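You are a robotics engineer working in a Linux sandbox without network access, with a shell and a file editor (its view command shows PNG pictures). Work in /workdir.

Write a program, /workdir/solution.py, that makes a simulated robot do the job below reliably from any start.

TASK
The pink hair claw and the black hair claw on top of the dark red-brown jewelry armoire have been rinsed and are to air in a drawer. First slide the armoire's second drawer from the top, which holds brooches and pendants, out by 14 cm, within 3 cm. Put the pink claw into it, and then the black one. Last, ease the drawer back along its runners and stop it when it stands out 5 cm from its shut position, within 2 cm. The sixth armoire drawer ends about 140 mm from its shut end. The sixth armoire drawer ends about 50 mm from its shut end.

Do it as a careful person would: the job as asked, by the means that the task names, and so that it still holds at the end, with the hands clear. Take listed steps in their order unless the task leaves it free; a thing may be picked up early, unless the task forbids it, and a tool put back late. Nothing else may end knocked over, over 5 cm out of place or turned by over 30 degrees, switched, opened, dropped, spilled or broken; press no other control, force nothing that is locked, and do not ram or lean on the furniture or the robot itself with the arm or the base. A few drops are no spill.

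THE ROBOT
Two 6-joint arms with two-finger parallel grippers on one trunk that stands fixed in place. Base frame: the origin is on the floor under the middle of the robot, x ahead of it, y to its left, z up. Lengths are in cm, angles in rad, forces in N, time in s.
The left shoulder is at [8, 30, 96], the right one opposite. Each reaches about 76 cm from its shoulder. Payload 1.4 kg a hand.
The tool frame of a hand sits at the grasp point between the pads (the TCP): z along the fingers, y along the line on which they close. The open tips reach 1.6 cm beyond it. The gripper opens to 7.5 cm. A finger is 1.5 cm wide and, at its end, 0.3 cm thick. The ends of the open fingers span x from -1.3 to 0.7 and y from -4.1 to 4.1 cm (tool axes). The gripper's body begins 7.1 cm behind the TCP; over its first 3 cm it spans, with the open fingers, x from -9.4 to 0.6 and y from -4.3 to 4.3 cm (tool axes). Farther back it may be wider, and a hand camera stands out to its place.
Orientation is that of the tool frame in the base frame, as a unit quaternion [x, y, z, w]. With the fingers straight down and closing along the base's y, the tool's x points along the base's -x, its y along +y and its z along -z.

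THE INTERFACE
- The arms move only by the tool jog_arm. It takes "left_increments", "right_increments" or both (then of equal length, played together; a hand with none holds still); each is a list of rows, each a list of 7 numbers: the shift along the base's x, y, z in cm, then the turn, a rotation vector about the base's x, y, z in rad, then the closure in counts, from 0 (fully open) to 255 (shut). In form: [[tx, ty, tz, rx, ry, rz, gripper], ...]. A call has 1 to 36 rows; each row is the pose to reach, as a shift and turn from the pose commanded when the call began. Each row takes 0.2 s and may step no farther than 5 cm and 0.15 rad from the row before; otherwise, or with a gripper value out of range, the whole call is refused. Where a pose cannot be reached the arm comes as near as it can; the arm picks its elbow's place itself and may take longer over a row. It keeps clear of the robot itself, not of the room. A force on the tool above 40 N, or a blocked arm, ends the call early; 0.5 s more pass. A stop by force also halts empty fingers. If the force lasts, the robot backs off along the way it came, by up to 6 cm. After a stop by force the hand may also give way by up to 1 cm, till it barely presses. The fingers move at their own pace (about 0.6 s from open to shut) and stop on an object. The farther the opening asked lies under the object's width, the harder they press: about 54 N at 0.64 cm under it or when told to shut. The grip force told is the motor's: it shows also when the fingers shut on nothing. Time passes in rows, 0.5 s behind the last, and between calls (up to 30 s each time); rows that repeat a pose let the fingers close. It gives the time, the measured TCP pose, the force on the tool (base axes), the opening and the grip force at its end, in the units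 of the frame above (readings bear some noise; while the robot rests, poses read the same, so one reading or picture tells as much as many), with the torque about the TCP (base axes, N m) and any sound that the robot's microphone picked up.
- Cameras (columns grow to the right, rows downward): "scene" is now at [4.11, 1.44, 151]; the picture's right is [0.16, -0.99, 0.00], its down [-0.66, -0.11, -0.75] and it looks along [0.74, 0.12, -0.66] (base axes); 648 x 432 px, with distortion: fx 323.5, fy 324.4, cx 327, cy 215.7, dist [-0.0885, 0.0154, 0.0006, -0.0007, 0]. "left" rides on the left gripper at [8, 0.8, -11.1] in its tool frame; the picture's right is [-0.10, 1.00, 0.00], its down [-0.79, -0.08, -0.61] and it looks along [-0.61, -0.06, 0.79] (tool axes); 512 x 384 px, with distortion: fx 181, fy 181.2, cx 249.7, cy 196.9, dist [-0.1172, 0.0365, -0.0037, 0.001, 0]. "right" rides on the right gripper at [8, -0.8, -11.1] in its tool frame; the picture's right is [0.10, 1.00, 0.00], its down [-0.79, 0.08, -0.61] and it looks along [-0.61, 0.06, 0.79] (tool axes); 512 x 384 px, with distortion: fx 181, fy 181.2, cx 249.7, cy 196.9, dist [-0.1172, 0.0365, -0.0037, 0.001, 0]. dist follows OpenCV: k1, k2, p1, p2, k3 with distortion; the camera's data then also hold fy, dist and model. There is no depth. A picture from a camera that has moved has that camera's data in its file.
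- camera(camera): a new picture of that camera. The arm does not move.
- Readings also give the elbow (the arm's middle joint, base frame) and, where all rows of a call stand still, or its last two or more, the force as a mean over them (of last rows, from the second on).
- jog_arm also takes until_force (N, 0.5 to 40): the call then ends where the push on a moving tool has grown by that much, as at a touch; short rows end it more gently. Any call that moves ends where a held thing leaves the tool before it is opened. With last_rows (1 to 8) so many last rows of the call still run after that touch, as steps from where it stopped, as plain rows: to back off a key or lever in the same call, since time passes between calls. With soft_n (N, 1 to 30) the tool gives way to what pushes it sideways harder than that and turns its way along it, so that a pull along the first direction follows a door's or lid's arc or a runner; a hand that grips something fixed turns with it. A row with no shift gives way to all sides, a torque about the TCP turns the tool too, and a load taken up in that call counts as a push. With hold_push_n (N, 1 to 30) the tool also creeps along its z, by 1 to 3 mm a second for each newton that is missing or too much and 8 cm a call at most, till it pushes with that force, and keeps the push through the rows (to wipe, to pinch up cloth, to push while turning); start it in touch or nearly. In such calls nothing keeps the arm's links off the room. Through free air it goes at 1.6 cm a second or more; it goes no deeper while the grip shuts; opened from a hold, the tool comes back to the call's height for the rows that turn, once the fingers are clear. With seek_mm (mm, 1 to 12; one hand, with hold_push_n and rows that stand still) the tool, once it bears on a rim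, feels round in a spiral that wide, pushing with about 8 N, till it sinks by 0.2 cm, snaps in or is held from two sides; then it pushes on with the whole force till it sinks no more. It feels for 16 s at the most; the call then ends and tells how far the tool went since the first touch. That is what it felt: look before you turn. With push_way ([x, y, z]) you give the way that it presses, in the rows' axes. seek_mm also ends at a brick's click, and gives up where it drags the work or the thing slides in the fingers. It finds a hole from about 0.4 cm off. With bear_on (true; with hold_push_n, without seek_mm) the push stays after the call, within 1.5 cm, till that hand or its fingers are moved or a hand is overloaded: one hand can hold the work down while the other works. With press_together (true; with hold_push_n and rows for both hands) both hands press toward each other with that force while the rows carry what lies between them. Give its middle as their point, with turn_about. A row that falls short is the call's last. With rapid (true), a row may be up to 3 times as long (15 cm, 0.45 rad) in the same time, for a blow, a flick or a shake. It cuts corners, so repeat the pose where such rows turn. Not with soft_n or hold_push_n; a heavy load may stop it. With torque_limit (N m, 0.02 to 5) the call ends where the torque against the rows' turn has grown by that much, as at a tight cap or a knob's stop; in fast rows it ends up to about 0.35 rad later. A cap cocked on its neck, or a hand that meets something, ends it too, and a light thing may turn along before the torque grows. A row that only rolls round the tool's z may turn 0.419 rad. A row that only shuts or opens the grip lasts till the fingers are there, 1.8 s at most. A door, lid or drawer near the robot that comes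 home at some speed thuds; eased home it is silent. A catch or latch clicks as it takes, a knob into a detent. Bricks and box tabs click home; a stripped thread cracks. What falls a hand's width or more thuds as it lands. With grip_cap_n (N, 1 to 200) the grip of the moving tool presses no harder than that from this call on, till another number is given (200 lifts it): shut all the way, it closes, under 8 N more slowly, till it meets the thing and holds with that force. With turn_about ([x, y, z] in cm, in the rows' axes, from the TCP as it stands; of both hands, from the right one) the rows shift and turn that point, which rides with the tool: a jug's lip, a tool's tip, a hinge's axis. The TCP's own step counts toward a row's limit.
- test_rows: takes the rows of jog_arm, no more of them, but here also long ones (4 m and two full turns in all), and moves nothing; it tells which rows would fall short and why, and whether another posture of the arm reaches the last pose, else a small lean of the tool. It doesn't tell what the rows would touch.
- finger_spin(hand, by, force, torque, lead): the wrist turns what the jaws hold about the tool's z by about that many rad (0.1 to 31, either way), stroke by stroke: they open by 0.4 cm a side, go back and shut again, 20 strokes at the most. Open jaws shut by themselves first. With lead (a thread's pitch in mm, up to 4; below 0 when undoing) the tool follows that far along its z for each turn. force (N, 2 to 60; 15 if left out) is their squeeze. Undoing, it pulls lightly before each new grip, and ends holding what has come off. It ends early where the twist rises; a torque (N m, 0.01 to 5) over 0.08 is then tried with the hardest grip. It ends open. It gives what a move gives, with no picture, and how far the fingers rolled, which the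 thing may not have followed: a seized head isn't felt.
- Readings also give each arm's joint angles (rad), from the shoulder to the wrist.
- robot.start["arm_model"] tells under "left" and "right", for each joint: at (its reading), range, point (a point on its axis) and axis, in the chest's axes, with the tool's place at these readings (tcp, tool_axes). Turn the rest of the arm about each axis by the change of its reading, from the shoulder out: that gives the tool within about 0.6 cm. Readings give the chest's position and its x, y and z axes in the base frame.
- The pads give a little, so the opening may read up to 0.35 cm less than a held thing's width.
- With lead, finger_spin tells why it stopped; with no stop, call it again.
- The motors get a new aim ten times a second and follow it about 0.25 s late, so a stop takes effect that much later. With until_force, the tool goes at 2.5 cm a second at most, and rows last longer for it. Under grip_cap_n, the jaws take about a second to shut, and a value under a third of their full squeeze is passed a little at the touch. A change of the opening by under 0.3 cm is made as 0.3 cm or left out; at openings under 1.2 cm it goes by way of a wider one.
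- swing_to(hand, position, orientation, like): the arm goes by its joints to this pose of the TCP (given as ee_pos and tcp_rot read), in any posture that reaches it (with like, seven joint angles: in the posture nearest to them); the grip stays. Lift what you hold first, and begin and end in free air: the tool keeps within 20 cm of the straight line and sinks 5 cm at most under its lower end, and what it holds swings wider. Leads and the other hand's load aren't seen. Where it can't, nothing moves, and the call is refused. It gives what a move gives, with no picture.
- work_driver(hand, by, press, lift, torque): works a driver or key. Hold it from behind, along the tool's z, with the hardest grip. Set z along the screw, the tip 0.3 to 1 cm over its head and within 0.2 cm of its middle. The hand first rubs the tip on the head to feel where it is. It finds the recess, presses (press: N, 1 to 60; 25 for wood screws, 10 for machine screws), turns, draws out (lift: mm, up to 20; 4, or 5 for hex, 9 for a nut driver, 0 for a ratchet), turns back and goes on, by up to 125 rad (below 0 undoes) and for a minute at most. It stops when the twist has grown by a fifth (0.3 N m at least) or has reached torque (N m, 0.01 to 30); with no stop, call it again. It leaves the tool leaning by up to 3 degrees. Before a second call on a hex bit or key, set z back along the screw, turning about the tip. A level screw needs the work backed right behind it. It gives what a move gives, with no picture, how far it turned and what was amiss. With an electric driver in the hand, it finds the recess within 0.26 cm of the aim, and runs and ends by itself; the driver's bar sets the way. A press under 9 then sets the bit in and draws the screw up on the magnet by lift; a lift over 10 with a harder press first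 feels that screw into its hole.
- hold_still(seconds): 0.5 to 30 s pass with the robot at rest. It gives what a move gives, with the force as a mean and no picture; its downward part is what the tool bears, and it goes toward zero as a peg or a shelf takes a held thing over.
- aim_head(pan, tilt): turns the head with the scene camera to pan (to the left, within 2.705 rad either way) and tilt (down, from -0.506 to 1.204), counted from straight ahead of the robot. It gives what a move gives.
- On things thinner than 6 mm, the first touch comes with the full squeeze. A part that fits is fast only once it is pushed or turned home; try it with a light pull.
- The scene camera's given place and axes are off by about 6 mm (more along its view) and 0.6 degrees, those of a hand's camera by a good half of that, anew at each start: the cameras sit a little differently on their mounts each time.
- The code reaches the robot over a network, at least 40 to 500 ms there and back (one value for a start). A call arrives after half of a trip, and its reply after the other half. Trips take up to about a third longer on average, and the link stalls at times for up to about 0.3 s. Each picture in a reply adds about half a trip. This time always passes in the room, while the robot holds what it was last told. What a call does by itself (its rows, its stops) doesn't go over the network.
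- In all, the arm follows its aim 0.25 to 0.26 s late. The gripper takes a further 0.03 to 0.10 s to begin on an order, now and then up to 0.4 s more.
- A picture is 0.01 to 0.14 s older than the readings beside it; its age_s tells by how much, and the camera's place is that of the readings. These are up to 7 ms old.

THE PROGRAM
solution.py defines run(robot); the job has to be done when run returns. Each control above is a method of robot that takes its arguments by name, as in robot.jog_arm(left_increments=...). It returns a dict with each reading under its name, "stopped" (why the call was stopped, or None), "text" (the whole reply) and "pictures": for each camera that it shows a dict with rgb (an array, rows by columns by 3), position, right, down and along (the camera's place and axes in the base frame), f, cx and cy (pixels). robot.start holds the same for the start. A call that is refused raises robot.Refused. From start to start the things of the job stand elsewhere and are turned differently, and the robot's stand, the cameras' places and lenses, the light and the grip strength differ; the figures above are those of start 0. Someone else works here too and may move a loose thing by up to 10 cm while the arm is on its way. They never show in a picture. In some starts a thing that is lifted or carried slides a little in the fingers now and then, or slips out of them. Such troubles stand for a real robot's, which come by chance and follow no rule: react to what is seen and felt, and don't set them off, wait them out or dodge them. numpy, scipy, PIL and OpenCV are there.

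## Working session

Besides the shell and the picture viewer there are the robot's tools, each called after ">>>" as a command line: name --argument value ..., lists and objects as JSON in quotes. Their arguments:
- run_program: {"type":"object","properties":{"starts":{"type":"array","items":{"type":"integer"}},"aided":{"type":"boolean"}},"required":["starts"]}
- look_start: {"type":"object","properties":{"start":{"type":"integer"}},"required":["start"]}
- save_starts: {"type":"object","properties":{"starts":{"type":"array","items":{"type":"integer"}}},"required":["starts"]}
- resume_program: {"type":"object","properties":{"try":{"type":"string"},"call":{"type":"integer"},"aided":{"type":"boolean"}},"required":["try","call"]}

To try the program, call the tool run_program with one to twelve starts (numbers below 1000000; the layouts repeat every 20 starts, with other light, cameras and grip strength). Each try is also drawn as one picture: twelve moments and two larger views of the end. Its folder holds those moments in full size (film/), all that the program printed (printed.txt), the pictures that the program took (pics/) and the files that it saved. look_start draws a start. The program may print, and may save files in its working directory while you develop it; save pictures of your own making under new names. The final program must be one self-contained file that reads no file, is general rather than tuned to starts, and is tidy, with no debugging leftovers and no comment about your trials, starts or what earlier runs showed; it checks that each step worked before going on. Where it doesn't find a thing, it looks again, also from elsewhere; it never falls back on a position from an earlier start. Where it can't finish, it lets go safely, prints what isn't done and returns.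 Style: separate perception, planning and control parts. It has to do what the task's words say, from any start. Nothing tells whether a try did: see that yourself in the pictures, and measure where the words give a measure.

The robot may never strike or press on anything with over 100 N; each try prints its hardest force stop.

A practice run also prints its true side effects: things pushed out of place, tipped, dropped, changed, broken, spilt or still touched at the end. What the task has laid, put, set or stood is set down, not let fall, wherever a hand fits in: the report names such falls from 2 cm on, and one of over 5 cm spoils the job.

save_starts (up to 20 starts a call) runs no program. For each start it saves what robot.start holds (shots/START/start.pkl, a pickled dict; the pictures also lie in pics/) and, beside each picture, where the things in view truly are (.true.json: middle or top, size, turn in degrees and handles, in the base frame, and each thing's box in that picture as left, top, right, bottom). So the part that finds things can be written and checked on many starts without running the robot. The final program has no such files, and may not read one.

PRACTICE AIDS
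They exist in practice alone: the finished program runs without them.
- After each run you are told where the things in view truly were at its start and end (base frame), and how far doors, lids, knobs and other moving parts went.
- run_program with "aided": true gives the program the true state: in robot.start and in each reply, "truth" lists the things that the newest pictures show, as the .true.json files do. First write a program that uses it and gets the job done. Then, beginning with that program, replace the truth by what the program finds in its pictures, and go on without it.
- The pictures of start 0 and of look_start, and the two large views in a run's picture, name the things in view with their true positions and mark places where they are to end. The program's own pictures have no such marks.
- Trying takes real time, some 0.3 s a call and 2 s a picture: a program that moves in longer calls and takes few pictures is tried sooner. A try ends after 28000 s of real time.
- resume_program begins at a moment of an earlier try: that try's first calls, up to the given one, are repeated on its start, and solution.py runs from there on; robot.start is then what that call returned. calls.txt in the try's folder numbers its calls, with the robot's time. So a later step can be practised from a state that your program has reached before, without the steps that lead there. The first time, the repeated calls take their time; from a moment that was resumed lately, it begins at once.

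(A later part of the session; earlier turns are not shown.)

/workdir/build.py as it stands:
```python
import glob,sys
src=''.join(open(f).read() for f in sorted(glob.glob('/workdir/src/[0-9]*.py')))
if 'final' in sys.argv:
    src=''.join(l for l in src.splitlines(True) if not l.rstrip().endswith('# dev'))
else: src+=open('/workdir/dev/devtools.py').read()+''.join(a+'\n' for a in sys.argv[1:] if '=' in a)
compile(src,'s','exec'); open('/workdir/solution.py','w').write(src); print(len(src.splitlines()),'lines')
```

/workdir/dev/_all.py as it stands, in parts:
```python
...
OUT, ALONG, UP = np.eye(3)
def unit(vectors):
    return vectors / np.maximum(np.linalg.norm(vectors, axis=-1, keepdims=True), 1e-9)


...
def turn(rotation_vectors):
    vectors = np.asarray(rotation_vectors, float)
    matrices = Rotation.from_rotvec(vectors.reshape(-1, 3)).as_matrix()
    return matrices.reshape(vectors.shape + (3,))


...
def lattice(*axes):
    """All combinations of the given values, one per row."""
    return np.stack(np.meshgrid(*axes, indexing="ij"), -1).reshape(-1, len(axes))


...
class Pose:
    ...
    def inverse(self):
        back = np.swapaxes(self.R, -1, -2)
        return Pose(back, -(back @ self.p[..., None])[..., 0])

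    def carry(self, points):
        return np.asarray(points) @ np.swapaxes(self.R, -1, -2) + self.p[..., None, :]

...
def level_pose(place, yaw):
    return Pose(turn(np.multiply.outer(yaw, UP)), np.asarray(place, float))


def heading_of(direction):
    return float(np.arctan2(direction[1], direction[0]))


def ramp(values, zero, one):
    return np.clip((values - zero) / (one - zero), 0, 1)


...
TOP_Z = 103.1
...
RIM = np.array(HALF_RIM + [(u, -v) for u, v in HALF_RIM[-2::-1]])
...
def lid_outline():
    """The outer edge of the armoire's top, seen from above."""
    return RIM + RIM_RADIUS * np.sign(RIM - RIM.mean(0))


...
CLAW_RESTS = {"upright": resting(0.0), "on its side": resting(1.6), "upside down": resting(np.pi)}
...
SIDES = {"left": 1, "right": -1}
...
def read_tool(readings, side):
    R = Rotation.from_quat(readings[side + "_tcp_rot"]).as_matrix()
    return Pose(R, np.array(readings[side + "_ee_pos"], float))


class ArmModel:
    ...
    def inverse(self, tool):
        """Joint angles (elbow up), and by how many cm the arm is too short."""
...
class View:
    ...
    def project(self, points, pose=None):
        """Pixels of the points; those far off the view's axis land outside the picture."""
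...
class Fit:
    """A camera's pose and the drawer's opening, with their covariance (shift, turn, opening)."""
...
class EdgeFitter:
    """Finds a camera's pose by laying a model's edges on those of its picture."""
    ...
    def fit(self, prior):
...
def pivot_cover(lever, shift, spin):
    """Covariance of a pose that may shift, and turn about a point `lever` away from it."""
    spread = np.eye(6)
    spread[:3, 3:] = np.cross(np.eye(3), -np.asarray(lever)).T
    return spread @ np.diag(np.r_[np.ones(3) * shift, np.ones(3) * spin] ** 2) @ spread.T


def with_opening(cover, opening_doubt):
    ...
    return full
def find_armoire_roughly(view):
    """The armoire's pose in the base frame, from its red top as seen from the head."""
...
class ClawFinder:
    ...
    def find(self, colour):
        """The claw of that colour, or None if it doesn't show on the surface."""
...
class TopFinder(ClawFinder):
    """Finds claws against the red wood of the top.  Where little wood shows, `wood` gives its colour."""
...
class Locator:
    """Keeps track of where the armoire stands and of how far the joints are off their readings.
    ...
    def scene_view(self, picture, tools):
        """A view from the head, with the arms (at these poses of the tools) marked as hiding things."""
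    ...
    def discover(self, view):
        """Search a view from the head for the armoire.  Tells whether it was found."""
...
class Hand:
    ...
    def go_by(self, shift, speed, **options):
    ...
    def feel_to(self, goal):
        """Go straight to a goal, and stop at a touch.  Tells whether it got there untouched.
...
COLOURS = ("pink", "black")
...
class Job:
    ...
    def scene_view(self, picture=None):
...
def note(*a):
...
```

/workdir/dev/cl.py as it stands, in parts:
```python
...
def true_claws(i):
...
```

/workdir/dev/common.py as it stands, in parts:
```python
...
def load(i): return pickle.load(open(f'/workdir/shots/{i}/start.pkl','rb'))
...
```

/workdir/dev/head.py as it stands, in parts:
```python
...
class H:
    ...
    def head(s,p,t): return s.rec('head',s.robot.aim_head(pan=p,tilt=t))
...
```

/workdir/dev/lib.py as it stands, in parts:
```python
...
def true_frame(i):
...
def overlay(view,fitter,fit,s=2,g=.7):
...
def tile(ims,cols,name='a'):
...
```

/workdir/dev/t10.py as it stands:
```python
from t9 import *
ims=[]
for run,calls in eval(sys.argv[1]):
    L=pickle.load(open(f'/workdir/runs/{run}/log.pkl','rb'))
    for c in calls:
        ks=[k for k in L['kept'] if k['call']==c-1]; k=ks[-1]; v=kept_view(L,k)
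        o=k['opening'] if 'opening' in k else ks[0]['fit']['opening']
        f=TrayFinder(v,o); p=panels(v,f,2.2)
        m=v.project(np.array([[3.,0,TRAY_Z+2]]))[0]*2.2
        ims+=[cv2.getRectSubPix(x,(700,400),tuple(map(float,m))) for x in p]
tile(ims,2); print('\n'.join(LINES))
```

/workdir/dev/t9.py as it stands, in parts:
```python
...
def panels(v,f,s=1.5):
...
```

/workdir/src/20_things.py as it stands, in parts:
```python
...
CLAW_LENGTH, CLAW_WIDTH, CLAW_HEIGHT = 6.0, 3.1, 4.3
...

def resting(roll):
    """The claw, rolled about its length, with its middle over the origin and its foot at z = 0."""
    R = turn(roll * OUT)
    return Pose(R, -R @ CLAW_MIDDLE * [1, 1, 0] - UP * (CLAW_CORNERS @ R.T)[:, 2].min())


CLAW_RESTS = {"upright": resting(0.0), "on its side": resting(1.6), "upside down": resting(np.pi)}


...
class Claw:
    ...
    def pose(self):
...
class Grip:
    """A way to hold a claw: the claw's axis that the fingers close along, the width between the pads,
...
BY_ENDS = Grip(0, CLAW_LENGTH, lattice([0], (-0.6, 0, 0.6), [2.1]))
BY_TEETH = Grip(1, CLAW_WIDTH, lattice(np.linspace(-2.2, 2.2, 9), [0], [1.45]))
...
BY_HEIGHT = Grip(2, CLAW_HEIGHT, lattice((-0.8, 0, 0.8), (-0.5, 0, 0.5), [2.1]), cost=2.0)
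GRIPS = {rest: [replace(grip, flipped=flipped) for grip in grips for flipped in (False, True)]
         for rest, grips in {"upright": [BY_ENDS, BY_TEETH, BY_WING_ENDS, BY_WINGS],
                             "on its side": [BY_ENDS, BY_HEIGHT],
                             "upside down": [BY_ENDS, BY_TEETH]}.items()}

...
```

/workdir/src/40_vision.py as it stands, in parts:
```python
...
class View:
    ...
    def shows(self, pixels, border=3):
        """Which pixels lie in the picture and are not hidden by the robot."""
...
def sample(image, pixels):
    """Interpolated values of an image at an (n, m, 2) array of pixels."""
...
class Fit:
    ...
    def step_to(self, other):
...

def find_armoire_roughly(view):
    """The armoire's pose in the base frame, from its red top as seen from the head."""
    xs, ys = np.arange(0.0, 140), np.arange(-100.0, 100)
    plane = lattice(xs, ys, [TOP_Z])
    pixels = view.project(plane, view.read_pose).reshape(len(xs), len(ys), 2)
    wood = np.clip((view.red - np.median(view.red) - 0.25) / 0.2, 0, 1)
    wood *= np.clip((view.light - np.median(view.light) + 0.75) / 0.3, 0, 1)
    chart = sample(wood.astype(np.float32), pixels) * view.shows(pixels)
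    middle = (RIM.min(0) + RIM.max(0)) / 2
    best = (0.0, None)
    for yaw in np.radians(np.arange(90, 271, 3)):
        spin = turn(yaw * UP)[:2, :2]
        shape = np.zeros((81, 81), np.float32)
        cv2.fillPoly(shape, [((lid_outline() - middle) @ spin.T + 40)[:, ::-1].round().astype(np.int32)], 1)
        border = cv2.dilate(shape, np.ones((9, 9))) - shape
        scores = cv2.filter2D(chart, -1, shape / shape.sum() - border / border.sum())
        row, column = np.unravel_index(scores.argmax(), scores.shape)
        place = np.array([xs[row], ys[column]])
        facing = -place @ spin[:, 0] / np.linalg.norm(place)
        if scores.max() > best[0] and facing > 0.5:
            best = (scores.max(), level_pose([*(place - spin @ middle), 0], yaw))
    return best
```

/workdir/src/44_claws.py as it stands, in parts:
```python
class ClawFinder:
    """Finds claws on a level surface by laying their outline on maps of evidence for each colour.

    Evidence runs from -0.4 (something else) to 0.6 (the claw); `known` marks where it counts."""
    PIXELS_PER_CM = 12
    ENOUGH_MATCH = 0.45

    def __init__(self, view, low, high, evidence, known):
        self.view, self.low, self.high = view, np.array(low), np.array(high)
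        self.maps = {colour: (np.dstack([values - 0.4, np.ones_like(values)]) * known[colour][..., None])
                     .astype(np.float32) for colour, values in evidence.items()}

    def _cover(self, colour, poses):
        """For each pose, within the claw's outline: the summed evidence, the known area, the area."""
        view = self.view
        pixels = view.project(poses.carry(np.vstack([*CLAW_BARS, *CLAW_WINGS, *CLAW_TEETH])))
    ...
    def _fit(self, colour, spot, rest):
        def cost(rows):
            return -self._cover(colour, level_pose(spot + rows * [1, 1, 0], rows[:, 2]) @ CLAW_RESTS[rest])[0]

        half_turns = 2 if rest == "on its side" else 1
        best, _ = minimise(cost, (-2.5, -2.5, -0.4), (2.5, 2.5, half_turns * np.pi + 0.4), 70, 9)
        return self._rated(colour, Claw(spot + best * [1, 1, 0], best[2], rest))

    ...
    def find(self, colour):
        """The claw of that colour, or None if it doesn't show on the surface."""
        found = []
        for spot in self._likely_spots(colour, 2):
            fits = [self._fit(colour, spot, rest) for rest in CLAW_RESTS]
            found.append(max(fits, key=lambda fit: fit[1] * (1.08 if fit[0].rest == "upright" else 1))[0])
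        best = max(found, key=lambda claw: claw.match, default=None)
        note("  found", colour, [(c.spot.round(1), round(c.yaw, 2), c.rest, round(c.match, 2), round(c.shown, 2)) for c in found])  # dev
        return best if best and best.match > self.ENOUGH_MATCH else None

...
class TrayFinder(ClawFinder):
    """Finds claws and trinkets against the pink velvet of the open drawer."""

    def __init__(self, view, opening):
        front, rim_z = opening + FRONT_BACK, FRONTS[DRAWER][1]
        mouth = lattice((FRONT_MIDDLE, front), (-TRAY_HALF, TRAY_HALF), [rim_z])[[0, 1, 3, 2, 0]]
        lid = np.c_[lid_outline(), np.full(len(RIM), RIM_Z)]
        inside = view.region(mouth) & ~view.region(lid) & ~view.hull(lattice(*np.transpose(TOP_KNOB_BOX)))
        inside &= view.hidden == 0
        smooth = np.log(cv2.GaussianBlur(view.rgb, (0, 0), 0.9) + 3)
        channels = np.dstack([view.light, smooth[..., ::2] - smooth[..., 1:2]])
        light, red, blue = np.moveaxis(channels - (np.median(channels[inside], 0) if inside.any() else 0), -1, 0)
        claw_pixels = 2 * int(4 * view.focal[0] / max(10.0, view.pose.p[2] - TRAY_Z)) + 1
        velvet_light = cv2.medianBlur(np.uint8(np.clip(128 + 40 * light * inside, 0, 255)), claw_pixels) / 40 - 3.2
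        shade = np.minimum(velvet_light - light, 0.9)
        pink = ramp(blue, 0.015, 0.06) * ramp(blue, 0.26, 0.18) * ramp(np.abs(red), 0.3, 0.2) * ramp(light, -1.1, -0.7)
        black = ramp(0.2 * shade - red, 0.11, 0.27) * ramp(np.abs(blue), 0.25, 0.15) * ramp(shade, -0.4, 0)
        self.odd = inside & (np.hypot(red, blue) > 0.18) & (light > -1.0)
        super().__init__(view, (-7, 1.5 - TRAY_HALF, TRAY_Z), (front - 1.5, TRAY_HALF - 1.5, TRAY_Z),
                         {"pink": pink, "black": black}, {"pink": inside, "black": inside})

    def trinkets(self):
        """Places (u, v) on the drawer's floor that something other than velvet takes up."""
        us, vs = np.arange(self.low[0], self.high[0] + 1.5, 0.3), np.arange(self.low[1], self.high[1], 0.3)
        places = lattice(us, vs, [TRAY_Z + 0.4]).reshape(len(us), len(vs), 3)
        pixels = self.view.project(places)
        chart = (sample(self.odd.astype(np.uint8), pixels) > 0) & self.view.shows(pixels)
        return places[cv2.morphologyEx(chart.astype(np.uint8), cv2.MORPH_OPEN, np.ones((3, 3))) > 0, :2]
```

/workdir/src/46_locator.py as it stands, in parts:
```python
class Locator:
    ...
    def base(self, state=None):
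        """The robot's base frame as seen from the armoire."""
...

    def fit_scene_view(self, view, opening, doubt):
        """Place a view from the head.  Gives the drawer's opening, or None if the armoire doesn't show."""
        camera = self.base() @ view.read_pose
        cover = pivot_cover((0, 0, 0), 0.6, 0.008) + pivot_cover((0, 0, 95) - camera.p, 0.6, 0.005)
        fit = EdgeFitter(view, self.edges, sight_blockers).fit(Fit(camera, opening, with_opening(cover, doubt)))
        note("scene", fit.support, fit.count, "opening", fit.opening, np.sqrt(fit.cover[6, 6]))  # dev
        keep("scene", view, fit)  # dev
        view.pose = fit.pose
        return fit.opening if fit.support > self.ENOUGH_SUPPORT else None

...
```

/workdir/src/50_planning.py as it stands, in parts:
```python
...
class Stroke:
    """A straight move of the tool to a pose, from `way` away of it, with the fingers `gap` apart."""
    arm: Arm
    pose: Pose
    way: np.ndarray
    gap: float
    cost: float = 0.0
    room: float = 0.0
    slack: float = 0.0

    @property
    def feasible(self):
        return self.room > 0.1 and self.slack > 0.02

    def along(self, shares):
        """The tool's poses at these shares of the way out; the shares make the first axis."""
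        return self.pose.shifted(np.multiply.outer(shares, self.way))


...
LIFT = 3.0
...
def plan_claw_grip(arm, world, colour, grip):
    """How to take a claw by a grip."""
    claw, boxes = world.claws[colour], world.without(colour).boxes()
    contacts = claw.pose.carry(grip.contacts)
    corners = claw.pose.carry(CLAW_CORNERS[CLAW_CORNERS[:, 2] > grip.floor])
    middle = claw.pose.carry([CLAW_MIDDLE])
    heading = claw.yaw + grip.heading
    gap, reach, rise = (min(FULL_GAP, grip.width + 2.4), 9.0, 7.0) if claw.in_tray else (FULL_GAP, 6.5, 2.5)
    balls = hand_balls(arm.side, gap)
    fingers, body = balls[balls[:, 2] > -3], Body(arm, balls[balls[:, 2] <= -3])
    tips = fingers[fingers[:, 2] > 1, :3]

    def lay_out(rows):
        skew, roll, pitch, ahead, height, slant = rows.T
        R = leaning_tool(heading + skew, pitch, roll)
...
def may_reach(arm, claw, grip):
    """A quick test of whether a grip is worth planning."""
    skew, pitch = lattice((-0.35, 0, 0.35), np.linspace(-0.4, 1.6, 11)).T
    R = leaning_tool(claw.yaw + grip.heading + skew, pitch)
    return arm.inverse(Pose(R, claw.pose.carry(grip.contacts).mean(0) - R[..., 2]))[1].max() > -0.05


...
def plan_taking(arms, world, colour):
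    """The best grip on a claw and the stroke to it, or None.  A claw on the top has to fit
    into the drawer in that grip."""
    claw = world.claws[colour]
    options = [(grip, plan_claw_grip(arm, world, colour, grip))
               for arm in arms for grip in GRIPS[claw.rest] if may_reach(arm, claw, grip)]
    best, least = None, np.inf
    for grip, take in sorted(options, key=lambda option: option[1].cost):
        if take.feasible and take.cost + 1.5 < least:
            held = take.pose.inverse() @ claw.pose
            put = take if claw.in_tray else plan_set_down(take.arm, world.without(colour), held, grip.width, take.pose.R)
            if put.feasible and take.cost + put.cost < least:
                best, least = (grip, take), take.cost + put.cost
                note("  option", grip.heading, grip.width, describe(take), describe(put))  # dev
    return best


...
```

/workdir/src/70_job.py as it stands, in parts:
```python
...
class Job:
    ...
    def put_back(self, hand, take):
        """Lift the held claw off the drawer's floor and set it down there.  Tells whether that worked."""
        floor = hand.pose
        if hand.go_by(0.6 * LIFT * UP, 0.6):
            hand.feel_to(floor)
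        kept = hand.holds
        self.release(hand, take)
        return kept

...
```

```bash
cd /workdir && python3 - <<'E'
import re
def sub(f,a,b,n=1):
    s=open(f).read(); assert s.count(a)>=1,(f,a); assert n==0 or s.count(a)==n,(f,a,s.count(a)); open(f,'w').write(s.replace(a,b))
T='src/20_things.py'
sub(T,'''def resting(roll):
    """The claw, rolled about its length, with its middle over the origin and its foot at z = 0."""
    R = turn(roll * OUT)
''','''def resting(roll, tilt):
    """The claw, rolled about its length and tilted, with its middle over the origin and its foot at z = 0."""
    R = turn(tilt * ALONG) @ turn(roll * OUT)
''')
sub(T,'''CLAW_RESTS = {"upright": resting(0.0), "on its side": resting(1.6), "upside down": resting(np.pi)}
''','''CLAW_RESTS = {"upright": resting(0, 0), "on its side": resting(1.6, 0), "upside down": resting(np.pi, 0),
              "on its end": resting(0, 1.52), "leaning": resting(0, 2.3)}
''')
sub(T,'''    @property
    def heading(self):
        """The hand's heading, counted from the claw's."""
        return (self.axis == 0) * np.pi / 2 + self.flipped * np.pi
''','''    def heading(self, claw):
        return heading_of(claw.pose.R[:, self.axis]) + (0.5 - self.flipped) * np.pi
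''')
sub(T,'''                             "upside down": [BY_ENDS, BY_TEETH]}.items()}''','''                             "upside down": [BY_ENDS, BY_TEETH],
                             "on its end": [BY_TEETH, BY_HEIGHT],
                             "leaning": [BY_TEETH, ASLANT]}.items()}''')
sub(T,'''GRIPS = {rest''','''ASLANT = Grip(0, CLAW_LENGTH, lattice([0], (-0.6, 0, 0.6), [2.1]), cost=8.0)
GRIPS = {rest''')
P='src/50_planning.py'
sub(P,"heading = claw.yaw + grip.heading","heading = grip.heading(claw)")
sub(P,"claw.yaw + grip.heading + skew","grip.heading(claw) + skew")
sub(P,'''    options = [(grip, plan_claw_grip(arm, world, colour, grip))
               for arm in arms for grip in GRIPS[claw.rest] if may_reach(arm, claw, grip)]
''','''    grips = [grip for grip in GRIPS[claw.rest] if not (grip.floor and claw.in_tray and claw.match < 0.85)]
    options = [(grip, plan_claw_grip(arm, world, colour, grip))
               for arm in arms for grip in grips if may_reach(arm, claw, grip)]
''')
sub(P,'note("  option", grip.heading,','note("  option", grip.axis, grip.flipped,')
C='src/44_claws.py'
sub(C,'''half_turns = 2 if rest == "on its side" else 1''','''half_turns = 1 if rest in ("upright", "upside down") else 2''')
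sub(C,'''            found.append(max(''','''            note("   rests", [(f[0].rest[-5:], round(f[1], 1), round(f[0].match, 2)) for f in fits])  # dev
            found.append(max(''')
J='src/70_job.py'
sub(J,'''        if hand.go_by(0.6 * LIFT * UP, 0.6):
            hand.feel_to(floor)
        kept = hand.holds
''','''        lifted = hand.go_by(LIFT * UP, 0.6)
        if hand.holds:
            hand.feel_to(floor)
        kept = lifted and hand.holds
''')
E
python3 build.py; cat dev/t9.py | head -30; cd dev; export OMP_NUM_THREADS=1 OPENBLAS_NUM_THREADS=1; python3 t10.py "[('011_start13',(47,63,66,92))]"
```

```text
1729 lines
from lib import *
from show import *
def fit_pic(pic,L,side,gap,opening):
    loc=Locator(L['start']); loc.discover(loc.scene_view(L['start']['pictures']['scene'],{s:read_tool(L['start'],s) for s in SIDES}))
    v=loc.hand_view(pic,side,gap); o=loc.fit_hand_view(v,side,opening,.3); return v,o
def claw_lines(im,v,c,s):
    C=c.pose
    cv2.polylines(im,((v.project(C.carry(CLAW_TEETH.reshape(-1,3)))+.5)*s).astype(np.int32).reshape(-1,4,2),False,(0,255,255),1)
    for p in CLAW_BARS+CLAW_WINGS: cv2.polylines(im,[cv2.convexHull(((v.project(C.carry(p))+.5)*s).astype(np.int32))],True,(0,255,255),1)
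def panels(v,f,s=1.5):
    im=cv2.resize(v.rgb[:,:,::-1].astype(np.uint8),None,fx=s,fy=s)
    for c in COLOURS:
        k=f.find(c)
        if k: claw_lines(im,v,k,s)
    if hasattr(f,'trinkets'):
        for p in v.project(np.c_[f.trinkets(),np.full(len(f.trinkets()),TRAY_Z+.4)]) if len(f.trinkets()) else []: cv2.circle(im,tuple((p*s).astype(int)),1,(0,255,0))
    e=np.dstack([f.maps['black'][...,0]+.4*f.maps['black'][...,1],f.maps['pink'][...,1]*.25,f.maps['pink'][...,0]+.4*f.maps['pink'][...,1]])
    return [im,cv2.resize((e*255).clip(0,255).astype(np.uint8),None,fx=s,fy=s)]
if __name__=='__main__':
    import json
    L=pickle.load(open('/workdir/runs/008_start13/log.pkl','rb'))
    f='/workdir/runs/009_start13/pics/051_right'
    pic=json.load(open(f+'.json')); pic['rgb']=cv2.imread(f+'.png')[:,:,::-1]
    v,o=fit_pic(pic,L,'right',0,15.2); print(o)
    ims=panels(v,TrayFinder(v,o))
    L=pickle.load(open('/workdir/runs/008_start10/log.pkl','rb'))
    k=[k for k in L['kept'] if k['call']==70][0]; v=kept_view(L,k)
    ims+=panels(v,TrayFinder(v,15.7))
    tile(ims,2); print('\n'.join(LINES))
[0]    rests [('right', 8.8, 0.75), (' side', 6.8, 0.68), (' down', 6.8, 0.74), ('s end', 7.4, 0.97), ('aning', 8.3, 0.87)]
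[0]   found pink [(array([ 6.1,  4.5, 84.1]), 1.52, 'upright', 0.75, 1.0)]
[0]   found black []
[0]    rests [('right', 4.9, 0.42), (' side', 4.1, 0.41), (' down', 3.1, 0.34), ('s end', 6.0, 0.86), ('aning', 4.5, 0.54)]
[0]   found pink [(array([ 6.4,  5.2, 84.1]), 4.68, 'on its end', 0.86, 1.0)]
[0]   found black []
[0]    rests [('right', 6.1, 0.54), (' side', 6.4, 0.59), (' down', 4.6, 0.53), ('s end', 6.5, 0.75), ('aning', 5.6, 0.77)]
[0]   found pink [(array([ 6.3,  5.7, 84.1]), -0.28, 'upright', 0.54, 1.0)]
[0]   found black []
[0]    rests [('right', 5.3, 0.45), (' side', 4.7, 0.45), (' down', 3.6, 0.38), ('s end', 6.4, 0.84), ('aning', 5.2, 0.6)]
[0]   found pink [(array([ 6.8,  5.2, 84.1]), 4.54, 'on its end', 0.84, 1.0)]
[0]    rests [('right', 7.5, 0.6), (' side', 5.2, 0.49), (' down', 4.6, 0.45), ('s end', 4.4, 0.46), ('aning', 4.7, 0.52)]
[0]   found black [(array([ 0. ,  8.7, 84.1]), 1.2, 'upright', 0.6, 1.0)]
```

```bash
cd /workdir && python3 - <<'E'
def sub(f,a,b,n=1):
    s=open(f).read(); assert s.count(a)>=1,(f,a); assert n==0 or s.count(a)==n,(f,a,s.count(a)); open(f,'w').write(s.replace(a,b))
C='src/44_claws.py'
sub(C,'''key=lambda fit: fit[1] * (1.08 if fit[0].rest == "upright" else 1))[0])''','''key=lambda fit: fit[1] * abs(fit[0].match) * self.ODDS.get(fit[0].rest, 0.75))[0])''')
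sub(C,'''    ENOUGH_MATCH = 0.45
''','''    ENOUGH_MATCH = 0.45
    ODDS = {"upright": 1.0, "on its side": 0.85}
''')
E
python3 build.py; cat dev/lib.py dev/cl.py dev/t7.py; ls shots | tr '\n' ' '
```

```text
1730 lines
import glob,sys
sys.path.insert(0,'/workdir/dev')
_src=''.join(open(f).read() for f in sorted(glob.glob('/workdir/src/[0-9]*.py')))+open('/workdir/dev/devtools.py').read()
exec(compile(_src,'/workdir/dev/_all.py','exec')); open('/workdir/dev/_all.py','w').write(_src)
from common import load,truth,frame,runlog,gamma,grid
import pickle,time
def true_frame(i):
    o,R=frame(truth(i%20)); return Pose(R,o)
def overlay(view,fitter,fit,s=2,g=.7):
    im=cv2.resize(gamma(view.rgb[:,:,::-1],g),None,fx=s,fy=s,interpolation=cv2.INTER_CUBIC)
    px,n,_=fitter._lay_out(fit)
    for p in px: cv2.circle(im,tuple(int(x) for x in ((p+.5)*s-.5)*8),8,(0,255,0),-1,cv2.LINE_AA,3)
    return im
def tile(ims,cols,name='a'):
    ims=list(ims)
    while len(ims)%cols: ims.append(ims[0]*0)
    cv2.imwrite(f'/workdir/view/{name}.png',np.vstack([np.hstack(ims[j:j+cols]) for j in range(0,len(ims),cols)]))
from lib import *
def true_claws(i):
    T=true_frame(i); out=[]
    for t in truth(i%20):
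        if t['name']=='hair claw':
            y=np.radians(t['yaw']); a=np.array([np.cos(y),np.sin(y),0]); w=np.array([-a[1],a[0],0])
            c=np.array(t['centre'])-w*0.8; c[2]=103.1
            out.append(T.inverse()@level_pose(c,y))
    return out
def views():
    out=[]
    for pic,cam,r,start,(R,p),l in pickle.load(open('/workdir/view/fits.pkl','rb')):
        v=View(pic); v.pose=Pose(R,p); out.append((v,cam,r,start,l))
    return out
from cl import *
import p1
for i in (0,2,3,6,7,8,12,19):
    arms,W=p1.setup(i); s=load(i); o=[]
    for a in arms:
        q=a.model.inverse(read_tool(s,a.side))[0]; t,sk=a.forward(q); o+=[a.side[0],'sh',sk[0,:2].round(0),'tcp',t.p[:2].round(0),'wrist',sk[3,:2].round(0)]
    print(i,*o)
V=views(); ims=[]
for k in (1,4,7,16):
    v=V[k][0]; im=gamma(v.rgb[:,:,::-1],.8).copy()
    for z,col in((104,(0,255,0)),):
        for vv in(30,40,50,60):
            cv2.polylines(im,[v.project(np.array([(u,vv,z) for u in range(-40,11,5)],float)).round().astype(np.int32)],False,col,1)
        for u in(-30,-20,-10,0,10):
            cv2.polylines(im,[v.project(np.array([(u,vv,z) for vv in range(30,61,5)],float)).round().astype(np.int32)],False,col,1)
    ims.append(im)
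tile(ims,2)
0 1 10 11 12 13 14 15 16 17 18 19 2 3 4 5 6 7 8 9 
```

```bash
cd /workdir/dev && export OMP_NUM_THREADS=1 OPENBLAS_NUM_THREADS=1 && cat > t11.py <<'E'
from cl import *
for i in eval(sys.argv[1]):
    s=load(i); loc=Locator(s); v=loc.scene_view(s['pictures']['scene'],{k:read_tool(s,k) for k in SIDES})
    ok=loc.discover(v); f=TopFinder(v); tc=true_claws(i); o=[]
    for c in COLOURS:
        LINES.clear(); k=f.find(c)
        if not k: o.append(f'{c} none'); continue
        t=min(tc,key=lambda t:np.linalg.norm(t.p-k.spot))
        dy=(k.yaw-heading_of(t.R[:,0])+np.pi/2)%np.pi-np.pi/2
        o.append(f'{c} {k.rest} m{k.match:.2f} d{np.linalg.norm(t.p-k.spot):.1f} y{np.degrees(dy):.0f}')
    print(i,ok,*o,sep=' | ')
E
(python3 t11.py "range(0,10)" > /tmp/a.txt & python3 t11.py "range(10,20)" > /tmp/b.txt; wait); cat /tmp/a.txt /tmp/b.txt
```

```text
0 | True | pink upright m0.93 d0.4 y-7 | black upright m0.79 d0.4 y2
1 | True | pink upright m0.97 d0.6 y-12 | black upright m0.64 d0.3 y3
10 | True | pink upright m0.92 d0.6 y4 | black upright m0.71 d0.4 y5
11 | True | pink upright m0.94 d0.2 y8 | black none
12 | True | pink upright m0.92 d0.9 y-4 | black upright m0.83 d0.1 y0
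13 | True | pink leaning m0.49 d12.6 y-44 | black upright m0.66 d0.4 y-1
14 | True | pink upright m0.92 d0.2 y-9 | black upright m0.77 d0.2 y9
15 | True | pink upright m0.86 d0.4 y-8 | black upright m0.82 d0.4 y-3
16 | True | pink upright m0.97 d0.5 y-6 | black upright m0.74 d0.5 y-6
17 | True | pink upright m0.83 d0.4 y10 | black upright m0.79 d0.3 y-3
18 | True | pink upright m0.95 d0.4 y-8 | black upright m0.67 d0.5 y3
19 | True | pink upright m0.95 d0.3 y10 | black upright m0.77 d0.5 y-3Traceback (most recent call last):
  File "/workdir/dev/t11.py", line 4, in <module>
    ok=loc.discover(v); f=TopFinder(v); tc=true_claws(i); o=[]
                          ~~~~~~~~~^^^
  File "/workdir/dev/_all.py", line 790, in __init__
    on_top = view.region(np.c_[RIM, np.full(len(RIM), TOP_Z)])
  File "/workdir/dev/_all.py", line 519, in region
    cv2.fillPoly(mask, [self.project(resample(outline, 0.5)[0]).round().astype(np.int32)], 1)
                        ~~~~~~~~~~~~^^^^^^^^^^^^^^^^^^^^^^^^^^^
  File "/workdir/dev/_all.py", line 499, in project
    local = (points - pose.p[..., None, :]) @ pose.R
                      ^^^^^^
AttributeError: 'NoneType' object has no attribute 'p'
```

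```bash
cd /workdir/dev && export OMP_NUM_THREADS=1 OPENBLAS_NUM_THREADS=1 && sed -i 's/    ok=loc.discover(v); f=TopFinder(v)/    LINES.clear(); ok=loc.discover(v); print(LINES if not ok else "",end="")\n    if not ok: print(i,find_armoire_roughly(v)[0]); continue\n    f=TopFinder(v)/' t11.py && (python3 t11.py "range(2,6)" > /tmp/a.txt & python3 t11.py "range(6,10)" > /tmp/b.txt; wait); cat /tmp/a.txt /tmp/b.txt; cat > t12.py <<'E'
from t9 import *
ims=[]
for i in eval(sys.argv[1]):
    s=load(i); loc=Locator(s); v=loc.scene_view(s['pictures']['scene'],{k:read_tool(s,k) for k in SIDES})
    ok=loc.discover(v)
    if ok: ims+=panels(v,TopFinder(v),1)
    else: ims+=[v.rgb[:,:,::-1].astype(np.uint8),(v.rgb[:,:,::-1]*(v.hidden==0)[...,None]).astype(np.uint8)]
tile(ims,2)
E
python3 t12.py "(2,13)"
```

```text
['[0] discover 0.72 0.33 280']2 0.7194278
3 | True | pink upright m0.87 d0.3 y7 | black upright m0.72 d0.4 y3
4 | True | pink upright m0.95 d0.6 y8 | black upright m0.63 d0.3 y4
5 | True | pink upright m0.96 d0.3 y-4 | black upright m0.86 d0.3 y5
6 | True | pink upright m0.96 d0.4 y-5 | black none
7 | True | pink upright m0.90 d0.4 y-13 | black upright m0.82 d0.3 y-9
8 | True | pink upright m0.94 d0.3 y-4 | black upright m0.87 d0.3 y1
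9 | True | pink upright m0.90 d0.3 y-6 | black upright m0.80 d0.4 y10
```

View /workdir/view/a.png

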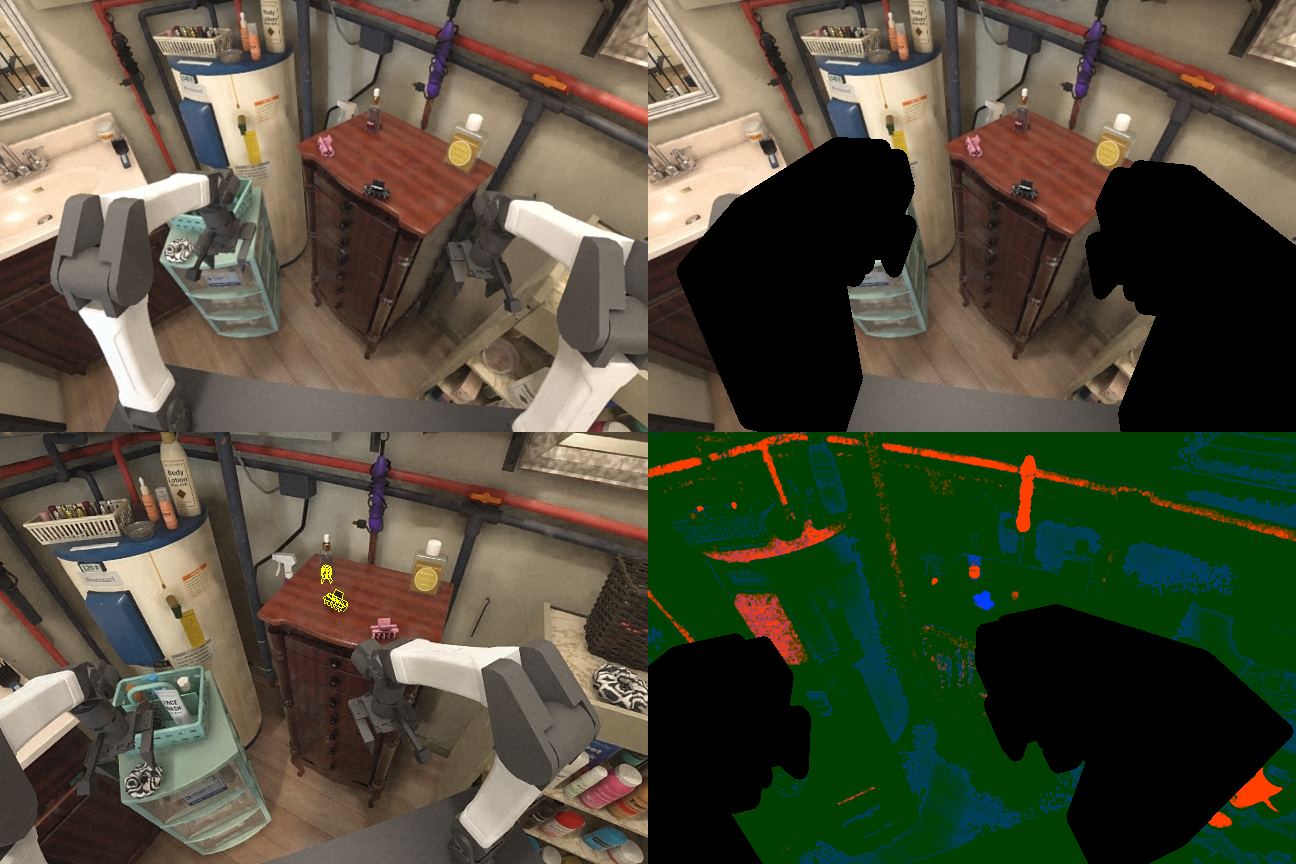

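```bash
cd /workdir/dev && export OMP_NUM_THREADS=1 OPENBLAS_NUM_THREADS=1 && cat > t13.py <<'E'
from lib import *
ims=[]
for i in eval(sys.argv[1]):
    s=load(i); loc=Locator(s); view=loc.scene_view(s['pictures']['scene'],{k:read_tool(s,k) for k in SIDES})
    score, rough = find_armoire_roughly(view); T=true_frame(i)
    camera = rough.inverse() @ view.read_pose
    cover = pivot_cover((-18, 0, TOP_Z) - camera.p, (1.8, 1.8, 0.8), (0.014, 0.014, 0.06))
    F=EdgeFitter(view, loc.edges, sight_blockers); prior=Fit(camera, 0.0, with_opening(cover, 0.3)); fit=F.fit(prior)
    found=view.read_pose @ fit.pose.inverse()
    tcam=T.inverse()@view.read_pose
    f2=F.fit(Fit(tcam,0.0,with_opening(pivot_cover((0,0,0),.6,.01),.3)))
    e=lambda P:((P.carry([(0,0,95)])-T.carry([(0,0,95)]))[0].round(1),round(np.degrees(heading_of(P.R[:,0])-heading_of(T.R[:,0])+np.pi)%360-180,1))
    print(i,round(score,2),'rough',*e(rough),'fit',*e(found),round(fit.support,2),'true-start',round(f2.support,2),'cam',tcam.p.round(0))
    if len(sys.argv)>2:
        m=view.project(np.array([[-10,0,90.]]),tcam)[0]*3
        ims+=[cv2.getRectSubPix(overlay(view,F,x,3),(600,660),tuple(map(float,m))) for x in (fit,f2)]
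if ims: tile(ims,2)
E
(python3 t13.py "range(0,10)" > /tmp/a.txt & python3 t13.py "range(10,20)" > /tmp/b.txt; wait); cat /tmp/a.txt /tmp/b.txt; python3 t13.py "(2,)" 1
```

```text
0 0.74 rough [-0.9  1.3  0. ] 2.0 fit [ 0.6  0.7 -0.6] 0.2 0.89 true-start 0.87 cam [ 38.  26. 151.]
1 0.65 rough [-2.5  0.6  0. ] -4.0 fit [-0.2 -0.4 -0.9] -0.5 0.86 true-start 0.85 cam [ 60.  11. 152.]
2 0.72 rough [ 69.1 -87.6  -0. ] -7.0 fit [ 70.1 -91.1   0.2] -5.8 0.33 true-start 0.75 cam [ 39.  37. 150.]
3 0.55 rough [ 0.1 -1.6  0. ] 2.0 fit [-0.7 -0.6  1. ] -0.7 0.78 true-start 0.76 cam [ 45.  19. 150.]
4 0.62 rough [-1.   0.5  0. ] 2.0 fit [-0.3  0.8  0.5] -0.2 0.79 true-start 0.81 cam [ 54.  19. 151.]
5 0.52 rough [-0.9  0.4  0. ] 2.0 fit [ 0.2  0.5 -0.2] 0.3 0.77 true-start 0.76 cam [ 44.  20. 151.]
6 0.65 rough [-0.   0.4  0. ] 2.0 fit [ 0.6  0.6 -0. ] 0.1 0.83 true-start 0.83 cam [ 50.  24. 152.]
7 0.73 rough [0.5 0.6 0. ] -1.0 fit [-0.1  0.1  1.1] 0.4 0.91 true-start 0.91 cam [ 51.  14. 152.]
8 0.71 rough [-0.9  0.3  0. ] 2.0 fit [0.5 0.3 0.1] 0.1 0.82 true-start 0.83 cam [ 40.  26. 151.]
9 0.6 rough [-2.6 -0.4  0. ] 5.0 fit [-0.3  0.2 -0.7] -0.3 0.83 true-start 0.84 cam [ 50.  26. 150.]
10 0.71 rough [-0.5  0.6  0. ] -1.0 fit [-0.4  0.6  0.5] -0.1 0.91 true-start 0.91 cam [ 52.  18. 152.]
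11 0.56 rough [-0.9 -0.6  0. ] 2.0 fit [ 0.1 -0.2  0. ] -0.3 0.68 true-start 0.71 cam [ 46.  18. 150.]
12 0.54 rough [-4.1  1.1  0. ] 5.0 fit [-0.8  1.  -1. ] 0.3 0.79 true-start 0.8 cam [ 47.  22. 150.]
13 0.53 rough [-1.9 -0.6  0. ] 2.0 fit [-0.5 -0.5  0.3] -0.8 0.75 true-start 0.77 cam [ 45.  19. 150.]
14 0.63 rough [-2.9  1.3  0. ] 2.0 fit [ 0.   0.3 -0.9] -0.7 0.77 true-start 0.78 cam [ 41.  26. 149.]
15 0.65 rough [-1.  -1.5  0. ] 2.0 fit [-0.1 -1.1  0.2] -0.6 0.86 true-start 0.85 cam [ 55.  18. 150.]
16 0.71 rough [-0.5 -0.4  0. ] -1.0 fit [-0.8 -0.3  0.7] -0.4 0.84 true-start 0.86 cam [ 50.  12. 151.]
17 0.64 rough [-2.1  1.1  0. ] 5.0 fit [ 0.5  1.5 -0.7] 0.3 0.77 true-start 0.76 cam [ 52.  27. 150.]
18 0.66 rough [-1.5  1.6  0. ] -4.0 fit [-0.8  0.7 -0.4] -0.1 0.87 true-start 0.87 cam [ 50.  23. 152.]
19 0.73 rough [0.6 0.9 0. ] -1.0 fit [0.  0.6 0.5] 0.0 0.78 true-start 0.78 cam [ 37.  39. 150.]
2 0.72 rough [ 69.1 -87.6  -0. ] -7.0 fit [ 70.1 -91.1   0.2] -5.8 0.33 true-start 0.75 cam [ 39.  37. 150.]
```

View /workdir/view/a.png

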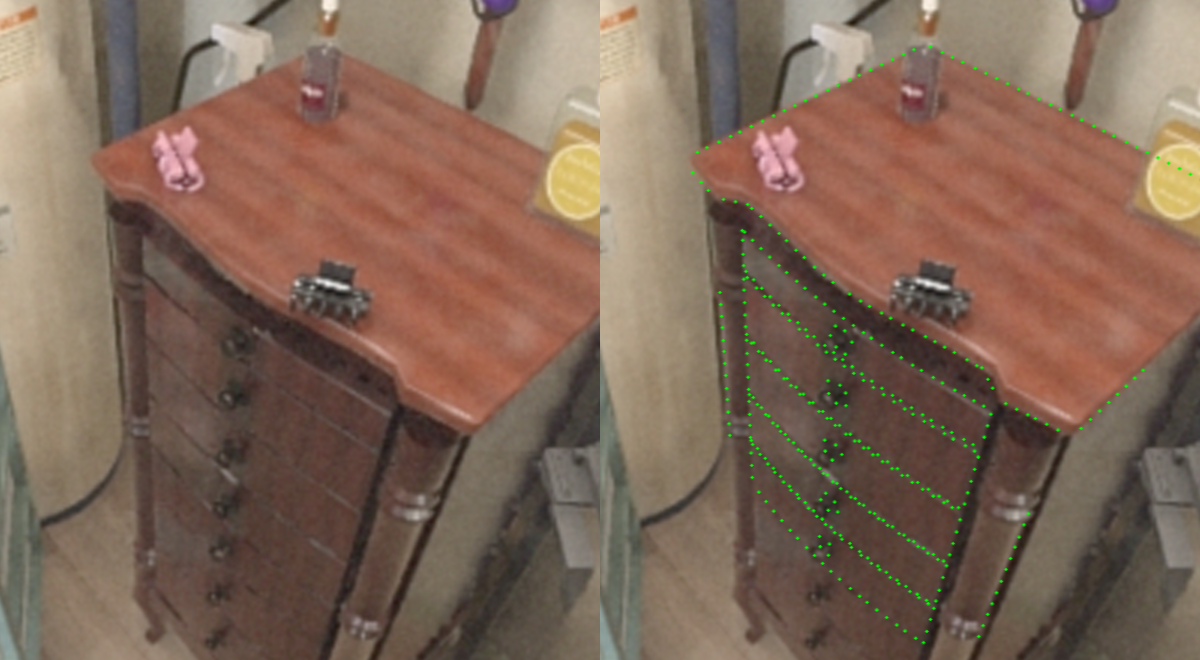

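```bash
cd /workdir && cat > /tmp/sub.py <<'E'
def sub(f,a,b,n=1):
    f='/workdir/src/'+f
    s=open(f).read(); assert s.count(a)>=1,(f,a); assert n==0 or s.count(a)==n,(f,a,s.count(a)); open(f,'w').write(s.replace(a,b))
def between(f,a,b,new):
    f='/workdir/src/'+f
    s=open(f).read(); assert s.count(a)==1,(f,a,s.count(a)); i=s.index(a); j=s.index(b,i) if b else len(s); open(f,'w').write(s[:i]+new+s[j:])
E
cp /tmp/sub.py dev/sub.py; cd dev; python3 - <<'E'
from sub import *
between('40_vision.py','def find_armoire_roughly(view):',None,'''def rough_armoire_poses(view, count=3):
    """Likely poses of the armoire in the base frame, from its red top as seen from the head."""
    xs, ys = np.arange(0.0, 140), np.arange(-120.0, 120)
    plane = lattice(xs, ys, [TOP_Z])
    pixels = view.project(plane, view.read_pose).reshape(len(xs), len(ys), 2)
    wood = ramp(view.red - np.median(view.red), 0.25, 0.45) * ramp(view.light - np.median(view.light), -0.75, -0.45)
    chart = sample(wood.astype(np.float32), pixels) * view.shows(pixels)
    middle = np.r_[(RIM.min(0) + RIM.max(0)) / 2, TOP_Z]
    in_reach = np.linalg.norm(plane[:, :2], axis=1) < 105
    found = []
    for yaw in np.radians(np.arange(90, 271, 3)):
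        spin = turn(yaw * UP)
        shape = np.zeros((81, 81), np.float32)
        outline = (lid_outline() - middle[:2]) @ spin[:2, :2].T + 40
        cv2.fillPoly(shape, [outline[:, ::-1].round().astype(np.int32)], 1)
        border = cv2.dilate(shape, np.ones((9, 9))) - shape
        scores = cv2.filter2D(chart, -1, shape / shape.sum() - border / border.sum()).ravel()
        scores *= in_reach & (unit(plane * [1, 1, 0]) @ spin[:, 0] < -0.5)
        found.append((scores.max(), level_pose(plane[scores.argmax()] - spin @ middle, yaw)))
    poses = []
    for score, pose in sorted(found, key=lambda pair: -pair[0]):
        if score > 0.3 and all(np.linalg.norm(pose.step_to(other) * [1, 1, 1, 30, 30, 30]) > 6 for other in poses):
            poses.append(pose)
    return poses[:count]
''')
between('46_locator.py','        score, rough = find_armoire_roughly(view)','    def fit_scene_view','''        fitter, fits = EdgeFitter(view, self.edges, sight_blockers), []
        for rough in rough_armoire_poses(view):
            camera = rough.inverse() @ view.read_pose
            cover = pivot_cover((-18, 0, TOP_Z) - camera.p, (1.8, 1.8, 0.8), (0.014, 0.014, 0.06))
            fits.append(fitter.fit(Fit(camera, 0.0, with_opening(cover, 0.3))))
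        note("discover", [(round(fit.support, 2), fit.count) for fit in fits])  # dev
        fit = max(fits, key=lambda fit: fit.support, default=None)
        if not fit or fit.support < self.ENOUGH_SUPPORT + 0.1:
            return False
        view.pose = fit.pose
        found = view.read_pose @ fit.pose.inverse()
        self.state[:3] = *found.carry([(0, 0, 95)])[0, :2], heading_of(found.R[:, 0])
        return True

''')
sub('44_claws.py','''    ENOUGH_MATCH = 0.45
    ODDS = {"upright": 1.0, "on its side": 0.85}
''','''    ENOUGH_MATCH = {"pink": 0.6, "black": 0.45}
    REST_ODDS = {"upright": 1.0, "on its side": 0.85, "upside down": 0.75}
''')
sub('44_claws.py','for rest in CLAW_RESTS]','for rest in self.REST_ODDS]')
sub('44_claws.py','self.ODDS.get(fit[0].rest, 0.75)','self.REST_ODDS[fit[0].rest]')
sub('44_claws.py','best.match > self.ENOUGH_MATCH else','best.match > self.ENOUGH_MATCH[colour] else')
sub('44_claws.py','''velvet of the open drawer."""
''','''velvet of the open drawer."""
    ENOUGH_MATCH = {"pink": 0.5, "black": 0.4}
    REST_ODDS = {**ClawFinder.REST_ODDS, "on its end": 0.75, "leaning": 0.75}
''')
E
export OMP_NUM_THREADS=1 OPENBLAS_NUM_THREADS=1; cat > t14.py <<'E'
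from lib import *
for i in eval(sys.argv[1]):
    s=load(i); loc=Locator(s); view=loc.scene_view(s['pictures']['scene'],{k:read_tool(s,k) for k in SIDES}); LINES.clear(); t=time.time()
    ok=loc.discover(view); T=true_frame(i); P=loc.base().inverse()
    print(i,ok,(P.p-T.p)[:2].round(1),round(np.degrees(heading_of(P.R[:,0])-heading_of(T.R[:,0])+np.pi)%360-180,1),LINES,round(time.time()-t,1))
E
(python3 t14.py "range(0,10)" > /tmp/a.txt & python3 t14.py "range(10,20)" > /tmp/b.txt; wait); cat /tmp/a.txt /tmp/b.txt
```

```text
0 True [0.6 0.7] 0.2 ['[0] discover [(0.89, 534), (0.87, 534), (0.59, 538)]'] 3.8
1 True [-0.1 -0.4] -0.4 ['[0] discover [(0.86, 390), (0.64, 345), (0.89, 392)]'] 3.5
2 True [-0.9  0.3] 0.2 ['[0] discover [(0.74, 419), (0.75, 416), (0.73, 418)]'] 2.4
3 True [-0.7 -0.6] -0.7 ['[0] discover [(0.78, 304), (0.77, 306), (0.32, 230)]'] 3.6
4 True [-0.3  0.8] -0.2 ['[0] discover [(0.79, 352), (0.79, 348), (0.45, 344)]'] 3.8
5 True [0.2 0.5] 0.3 ['[0] discover [(0.77, 341), (0.77, 345), (0.44, 288)]'] 3.1
6 True [0.8 0.6] -0.1 ['[0] discover [(0.83, 385), (0.87, 382), (0.69, 363)]'] 3.8
7 True [-0.1  0.1] 0.4 ['[0] discover [(0.91, 410), (0.8, 415), (0.48, 305)]'] 3.3
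8 True [0.5 0.3] 0.1 ['[0] discover [(0.82, 475), (0.82, 473), (0.59, 470)]'] 3.9
9 True [-0.3  0.2] -0.3 ['[0] discover [(0.83, 470), (0.82, 469), (0.31, 360)]'] 3.0
10 True [-0.4  0.6] -0.1 ['[0] discover [(0.91, 281), (0.8, 279), (0.81, 278)]'] 3.3
11 True [ 0.3 -0.1] -0.7 ['[0] discover [(0.68, 252), (0.7, 253), (0.35, 194)]'] 2.8
12 True [-0.8  1. ] 0.2 ['[0] discover [(0.79, 364), (0.79, 363), (0.33, 264)]'] 3.6
13 True [-0.5 -0.5] -0.8 ['[0] discover [(0.75, 268), (0.72, 268), (0.38, 201)]'] 4.1
14 True [0.1 0.3] -0.6 ['[0] discover [(0.77, 443), (0.79, 442), (0.55, 442)]'] 3.9
15 True [-0.  -1.1] -0.7 ['[0] discover [(0.86, 355), (0.87, 355), (0.45, 344)]'] 3.5
16 True [-0.8 -0.3] -0.4 ['[0] discover [(0.84, 497), (0.63, 470), (0.73, 501)]'] 3.6
17 True [0.5 1.5] 0.3 ['[0] discover [(0.77, 493), (0.79, 495), (0.52, 490)]'] 3.6
18 True [-0.7  0.6] 0.1 ['[0] discover [(0.87, 294), (0.87, 295), (0.56, 243)]'] 3.9
19 True [0.  0.6] 0.0 ['[0] discover [(0.78, 435), (0.74, 435), (0.78, 436)]'] 2.8
```

```bash
cd /workdir && python3 build.py "DROPS=[1,1]"
```

```text
1734 lines
```

>>> run_program --starts '[13]' --aided true

```text
start 13: the program ran to its end; ended at 306 s after 109 calls; force stops 0; side effects: claw was dropped, not set down; claw was dropped, not set down; hair claw was let fall 11 cm into its place; hair claw was let fall 11 cm into its place; picture: runs/012_start13/film.png
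truly, at the start (base frame, cm): sixth armoire drawer middle [60.1, -26.8, 86.4], slid to 0.0 (shut 0.0, open 20.0); hair claw middle [47.7, -29.6, 105.2], turned 79.0 degrees; hair claw middle [61.9, -22.0, 105.2], turned 30.0 degrees; scrunchie middle [45.4, 34.6, 73.6]; round hairbrush middle [58.6, 30.7, 79.2], turned -135.0 degrees; witch hazel bottle cap middle [58.6, 37.3, 82.2], turned -105.0 degrees; face wash tube middle [58.3, 23.3, 81.7], turned -105.0 degrees; witch hazel bottle middle [58.6, 37.3, 77.5], turned -105.0 degrees; pink hair claw jaw middle [49.4, -29.9, 104.4], turned to -0.0 degrees (shut 0.0, open 45.0); shower caddy middle [63.1, 29.0, 80.7], turned -93.0 degrees; blue lotion bottle pump middle [67.9, 29.2, 86.8], slid to -0.0 (shut 0.0, open 1.2); green bubble bath bottle flip top middle [67.5, 21.8, 83.0], turned to -0.0 degrees (shut 0.0, open 150.0); micellar water bottle cap middle [68.5, 36.2, 83.6], turned -105.0 degrees; lotion bottle middle [67.9, 28.8, 78.3], turned -93.0 degrees; bubble bath bottle middle [67.6, 21.8, 77.5], turned -93.0 degrees; micellar water bottle middle [68.5, 36.2, 78.3], turned -105.0 degrees
truly, at the end (base frame, cm): sixth armoire drawer middle [56.0, -23.3, 86.4], slid to 5.38 (shut 0.0, open 20.0); scrunchie middle [19.1, -70.4, 104.1]; cologne bottle cap middle [61.1, -47.3, 116.6], turned -127.0 degrees; cologne bottle middle [61.1, -47.3, 110.0], turned -127.0 degrees; brooch middle [47.8, -28.2, 84.5], turned 89.0 degrees; armoire lid middle [64.3, -30.7, 102.2], turned to -0.0 degrees (shut 0.0, open 88.0); back scrubber middle [28.3, -82.7, 114.5], turned -125.0 degrees
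truly, parts that move: sixth armoire drawer slides from 0 (shut) to 200 (open) mm: 0 at the start, 0 to 155.1 on the way, 53.8 at the end; pink hair claw jaw turns from 0 (shut) to 45 (open) degrees: -0 at the start, -0 to -0 on the way, -0 at the end; blue lotion bottle pump slides from 0 (shut) to 12 (open) mm: -0 at the start, -0 to -0 on the way, -0 at the end; green bubble bath bottle flip top turns from 0 (shut) to 150 (open) degrees: -0 at the start, -0 to -0 on the way, -0 at the end; top armoire drawer slides from 0 (shut) to 200 (open) mm: 0 at the start, 0 to 0 on the way, 0 at the end; fifth armoire drawer slides from 0 (shut) to 200 (open) mm: 0 at the start, 0 to 0 on the way, 0 at the end; black hair claw jaw turns from 0 (shut) to 45 (open) degrees: -0 at the start, -0 to -0 on the way, -0 at the end; fourth armoire drawer slides from 0 (shut) to 200 (open) mm: 0 at the start, 0 to 0 on the way, 0 at the end
The pink claw lies in the drawer, but it fell there and could not be set down anew.
The black claw lies in the drawer, but it fell there and could not be set down anew.
calls 109 wall 531
```

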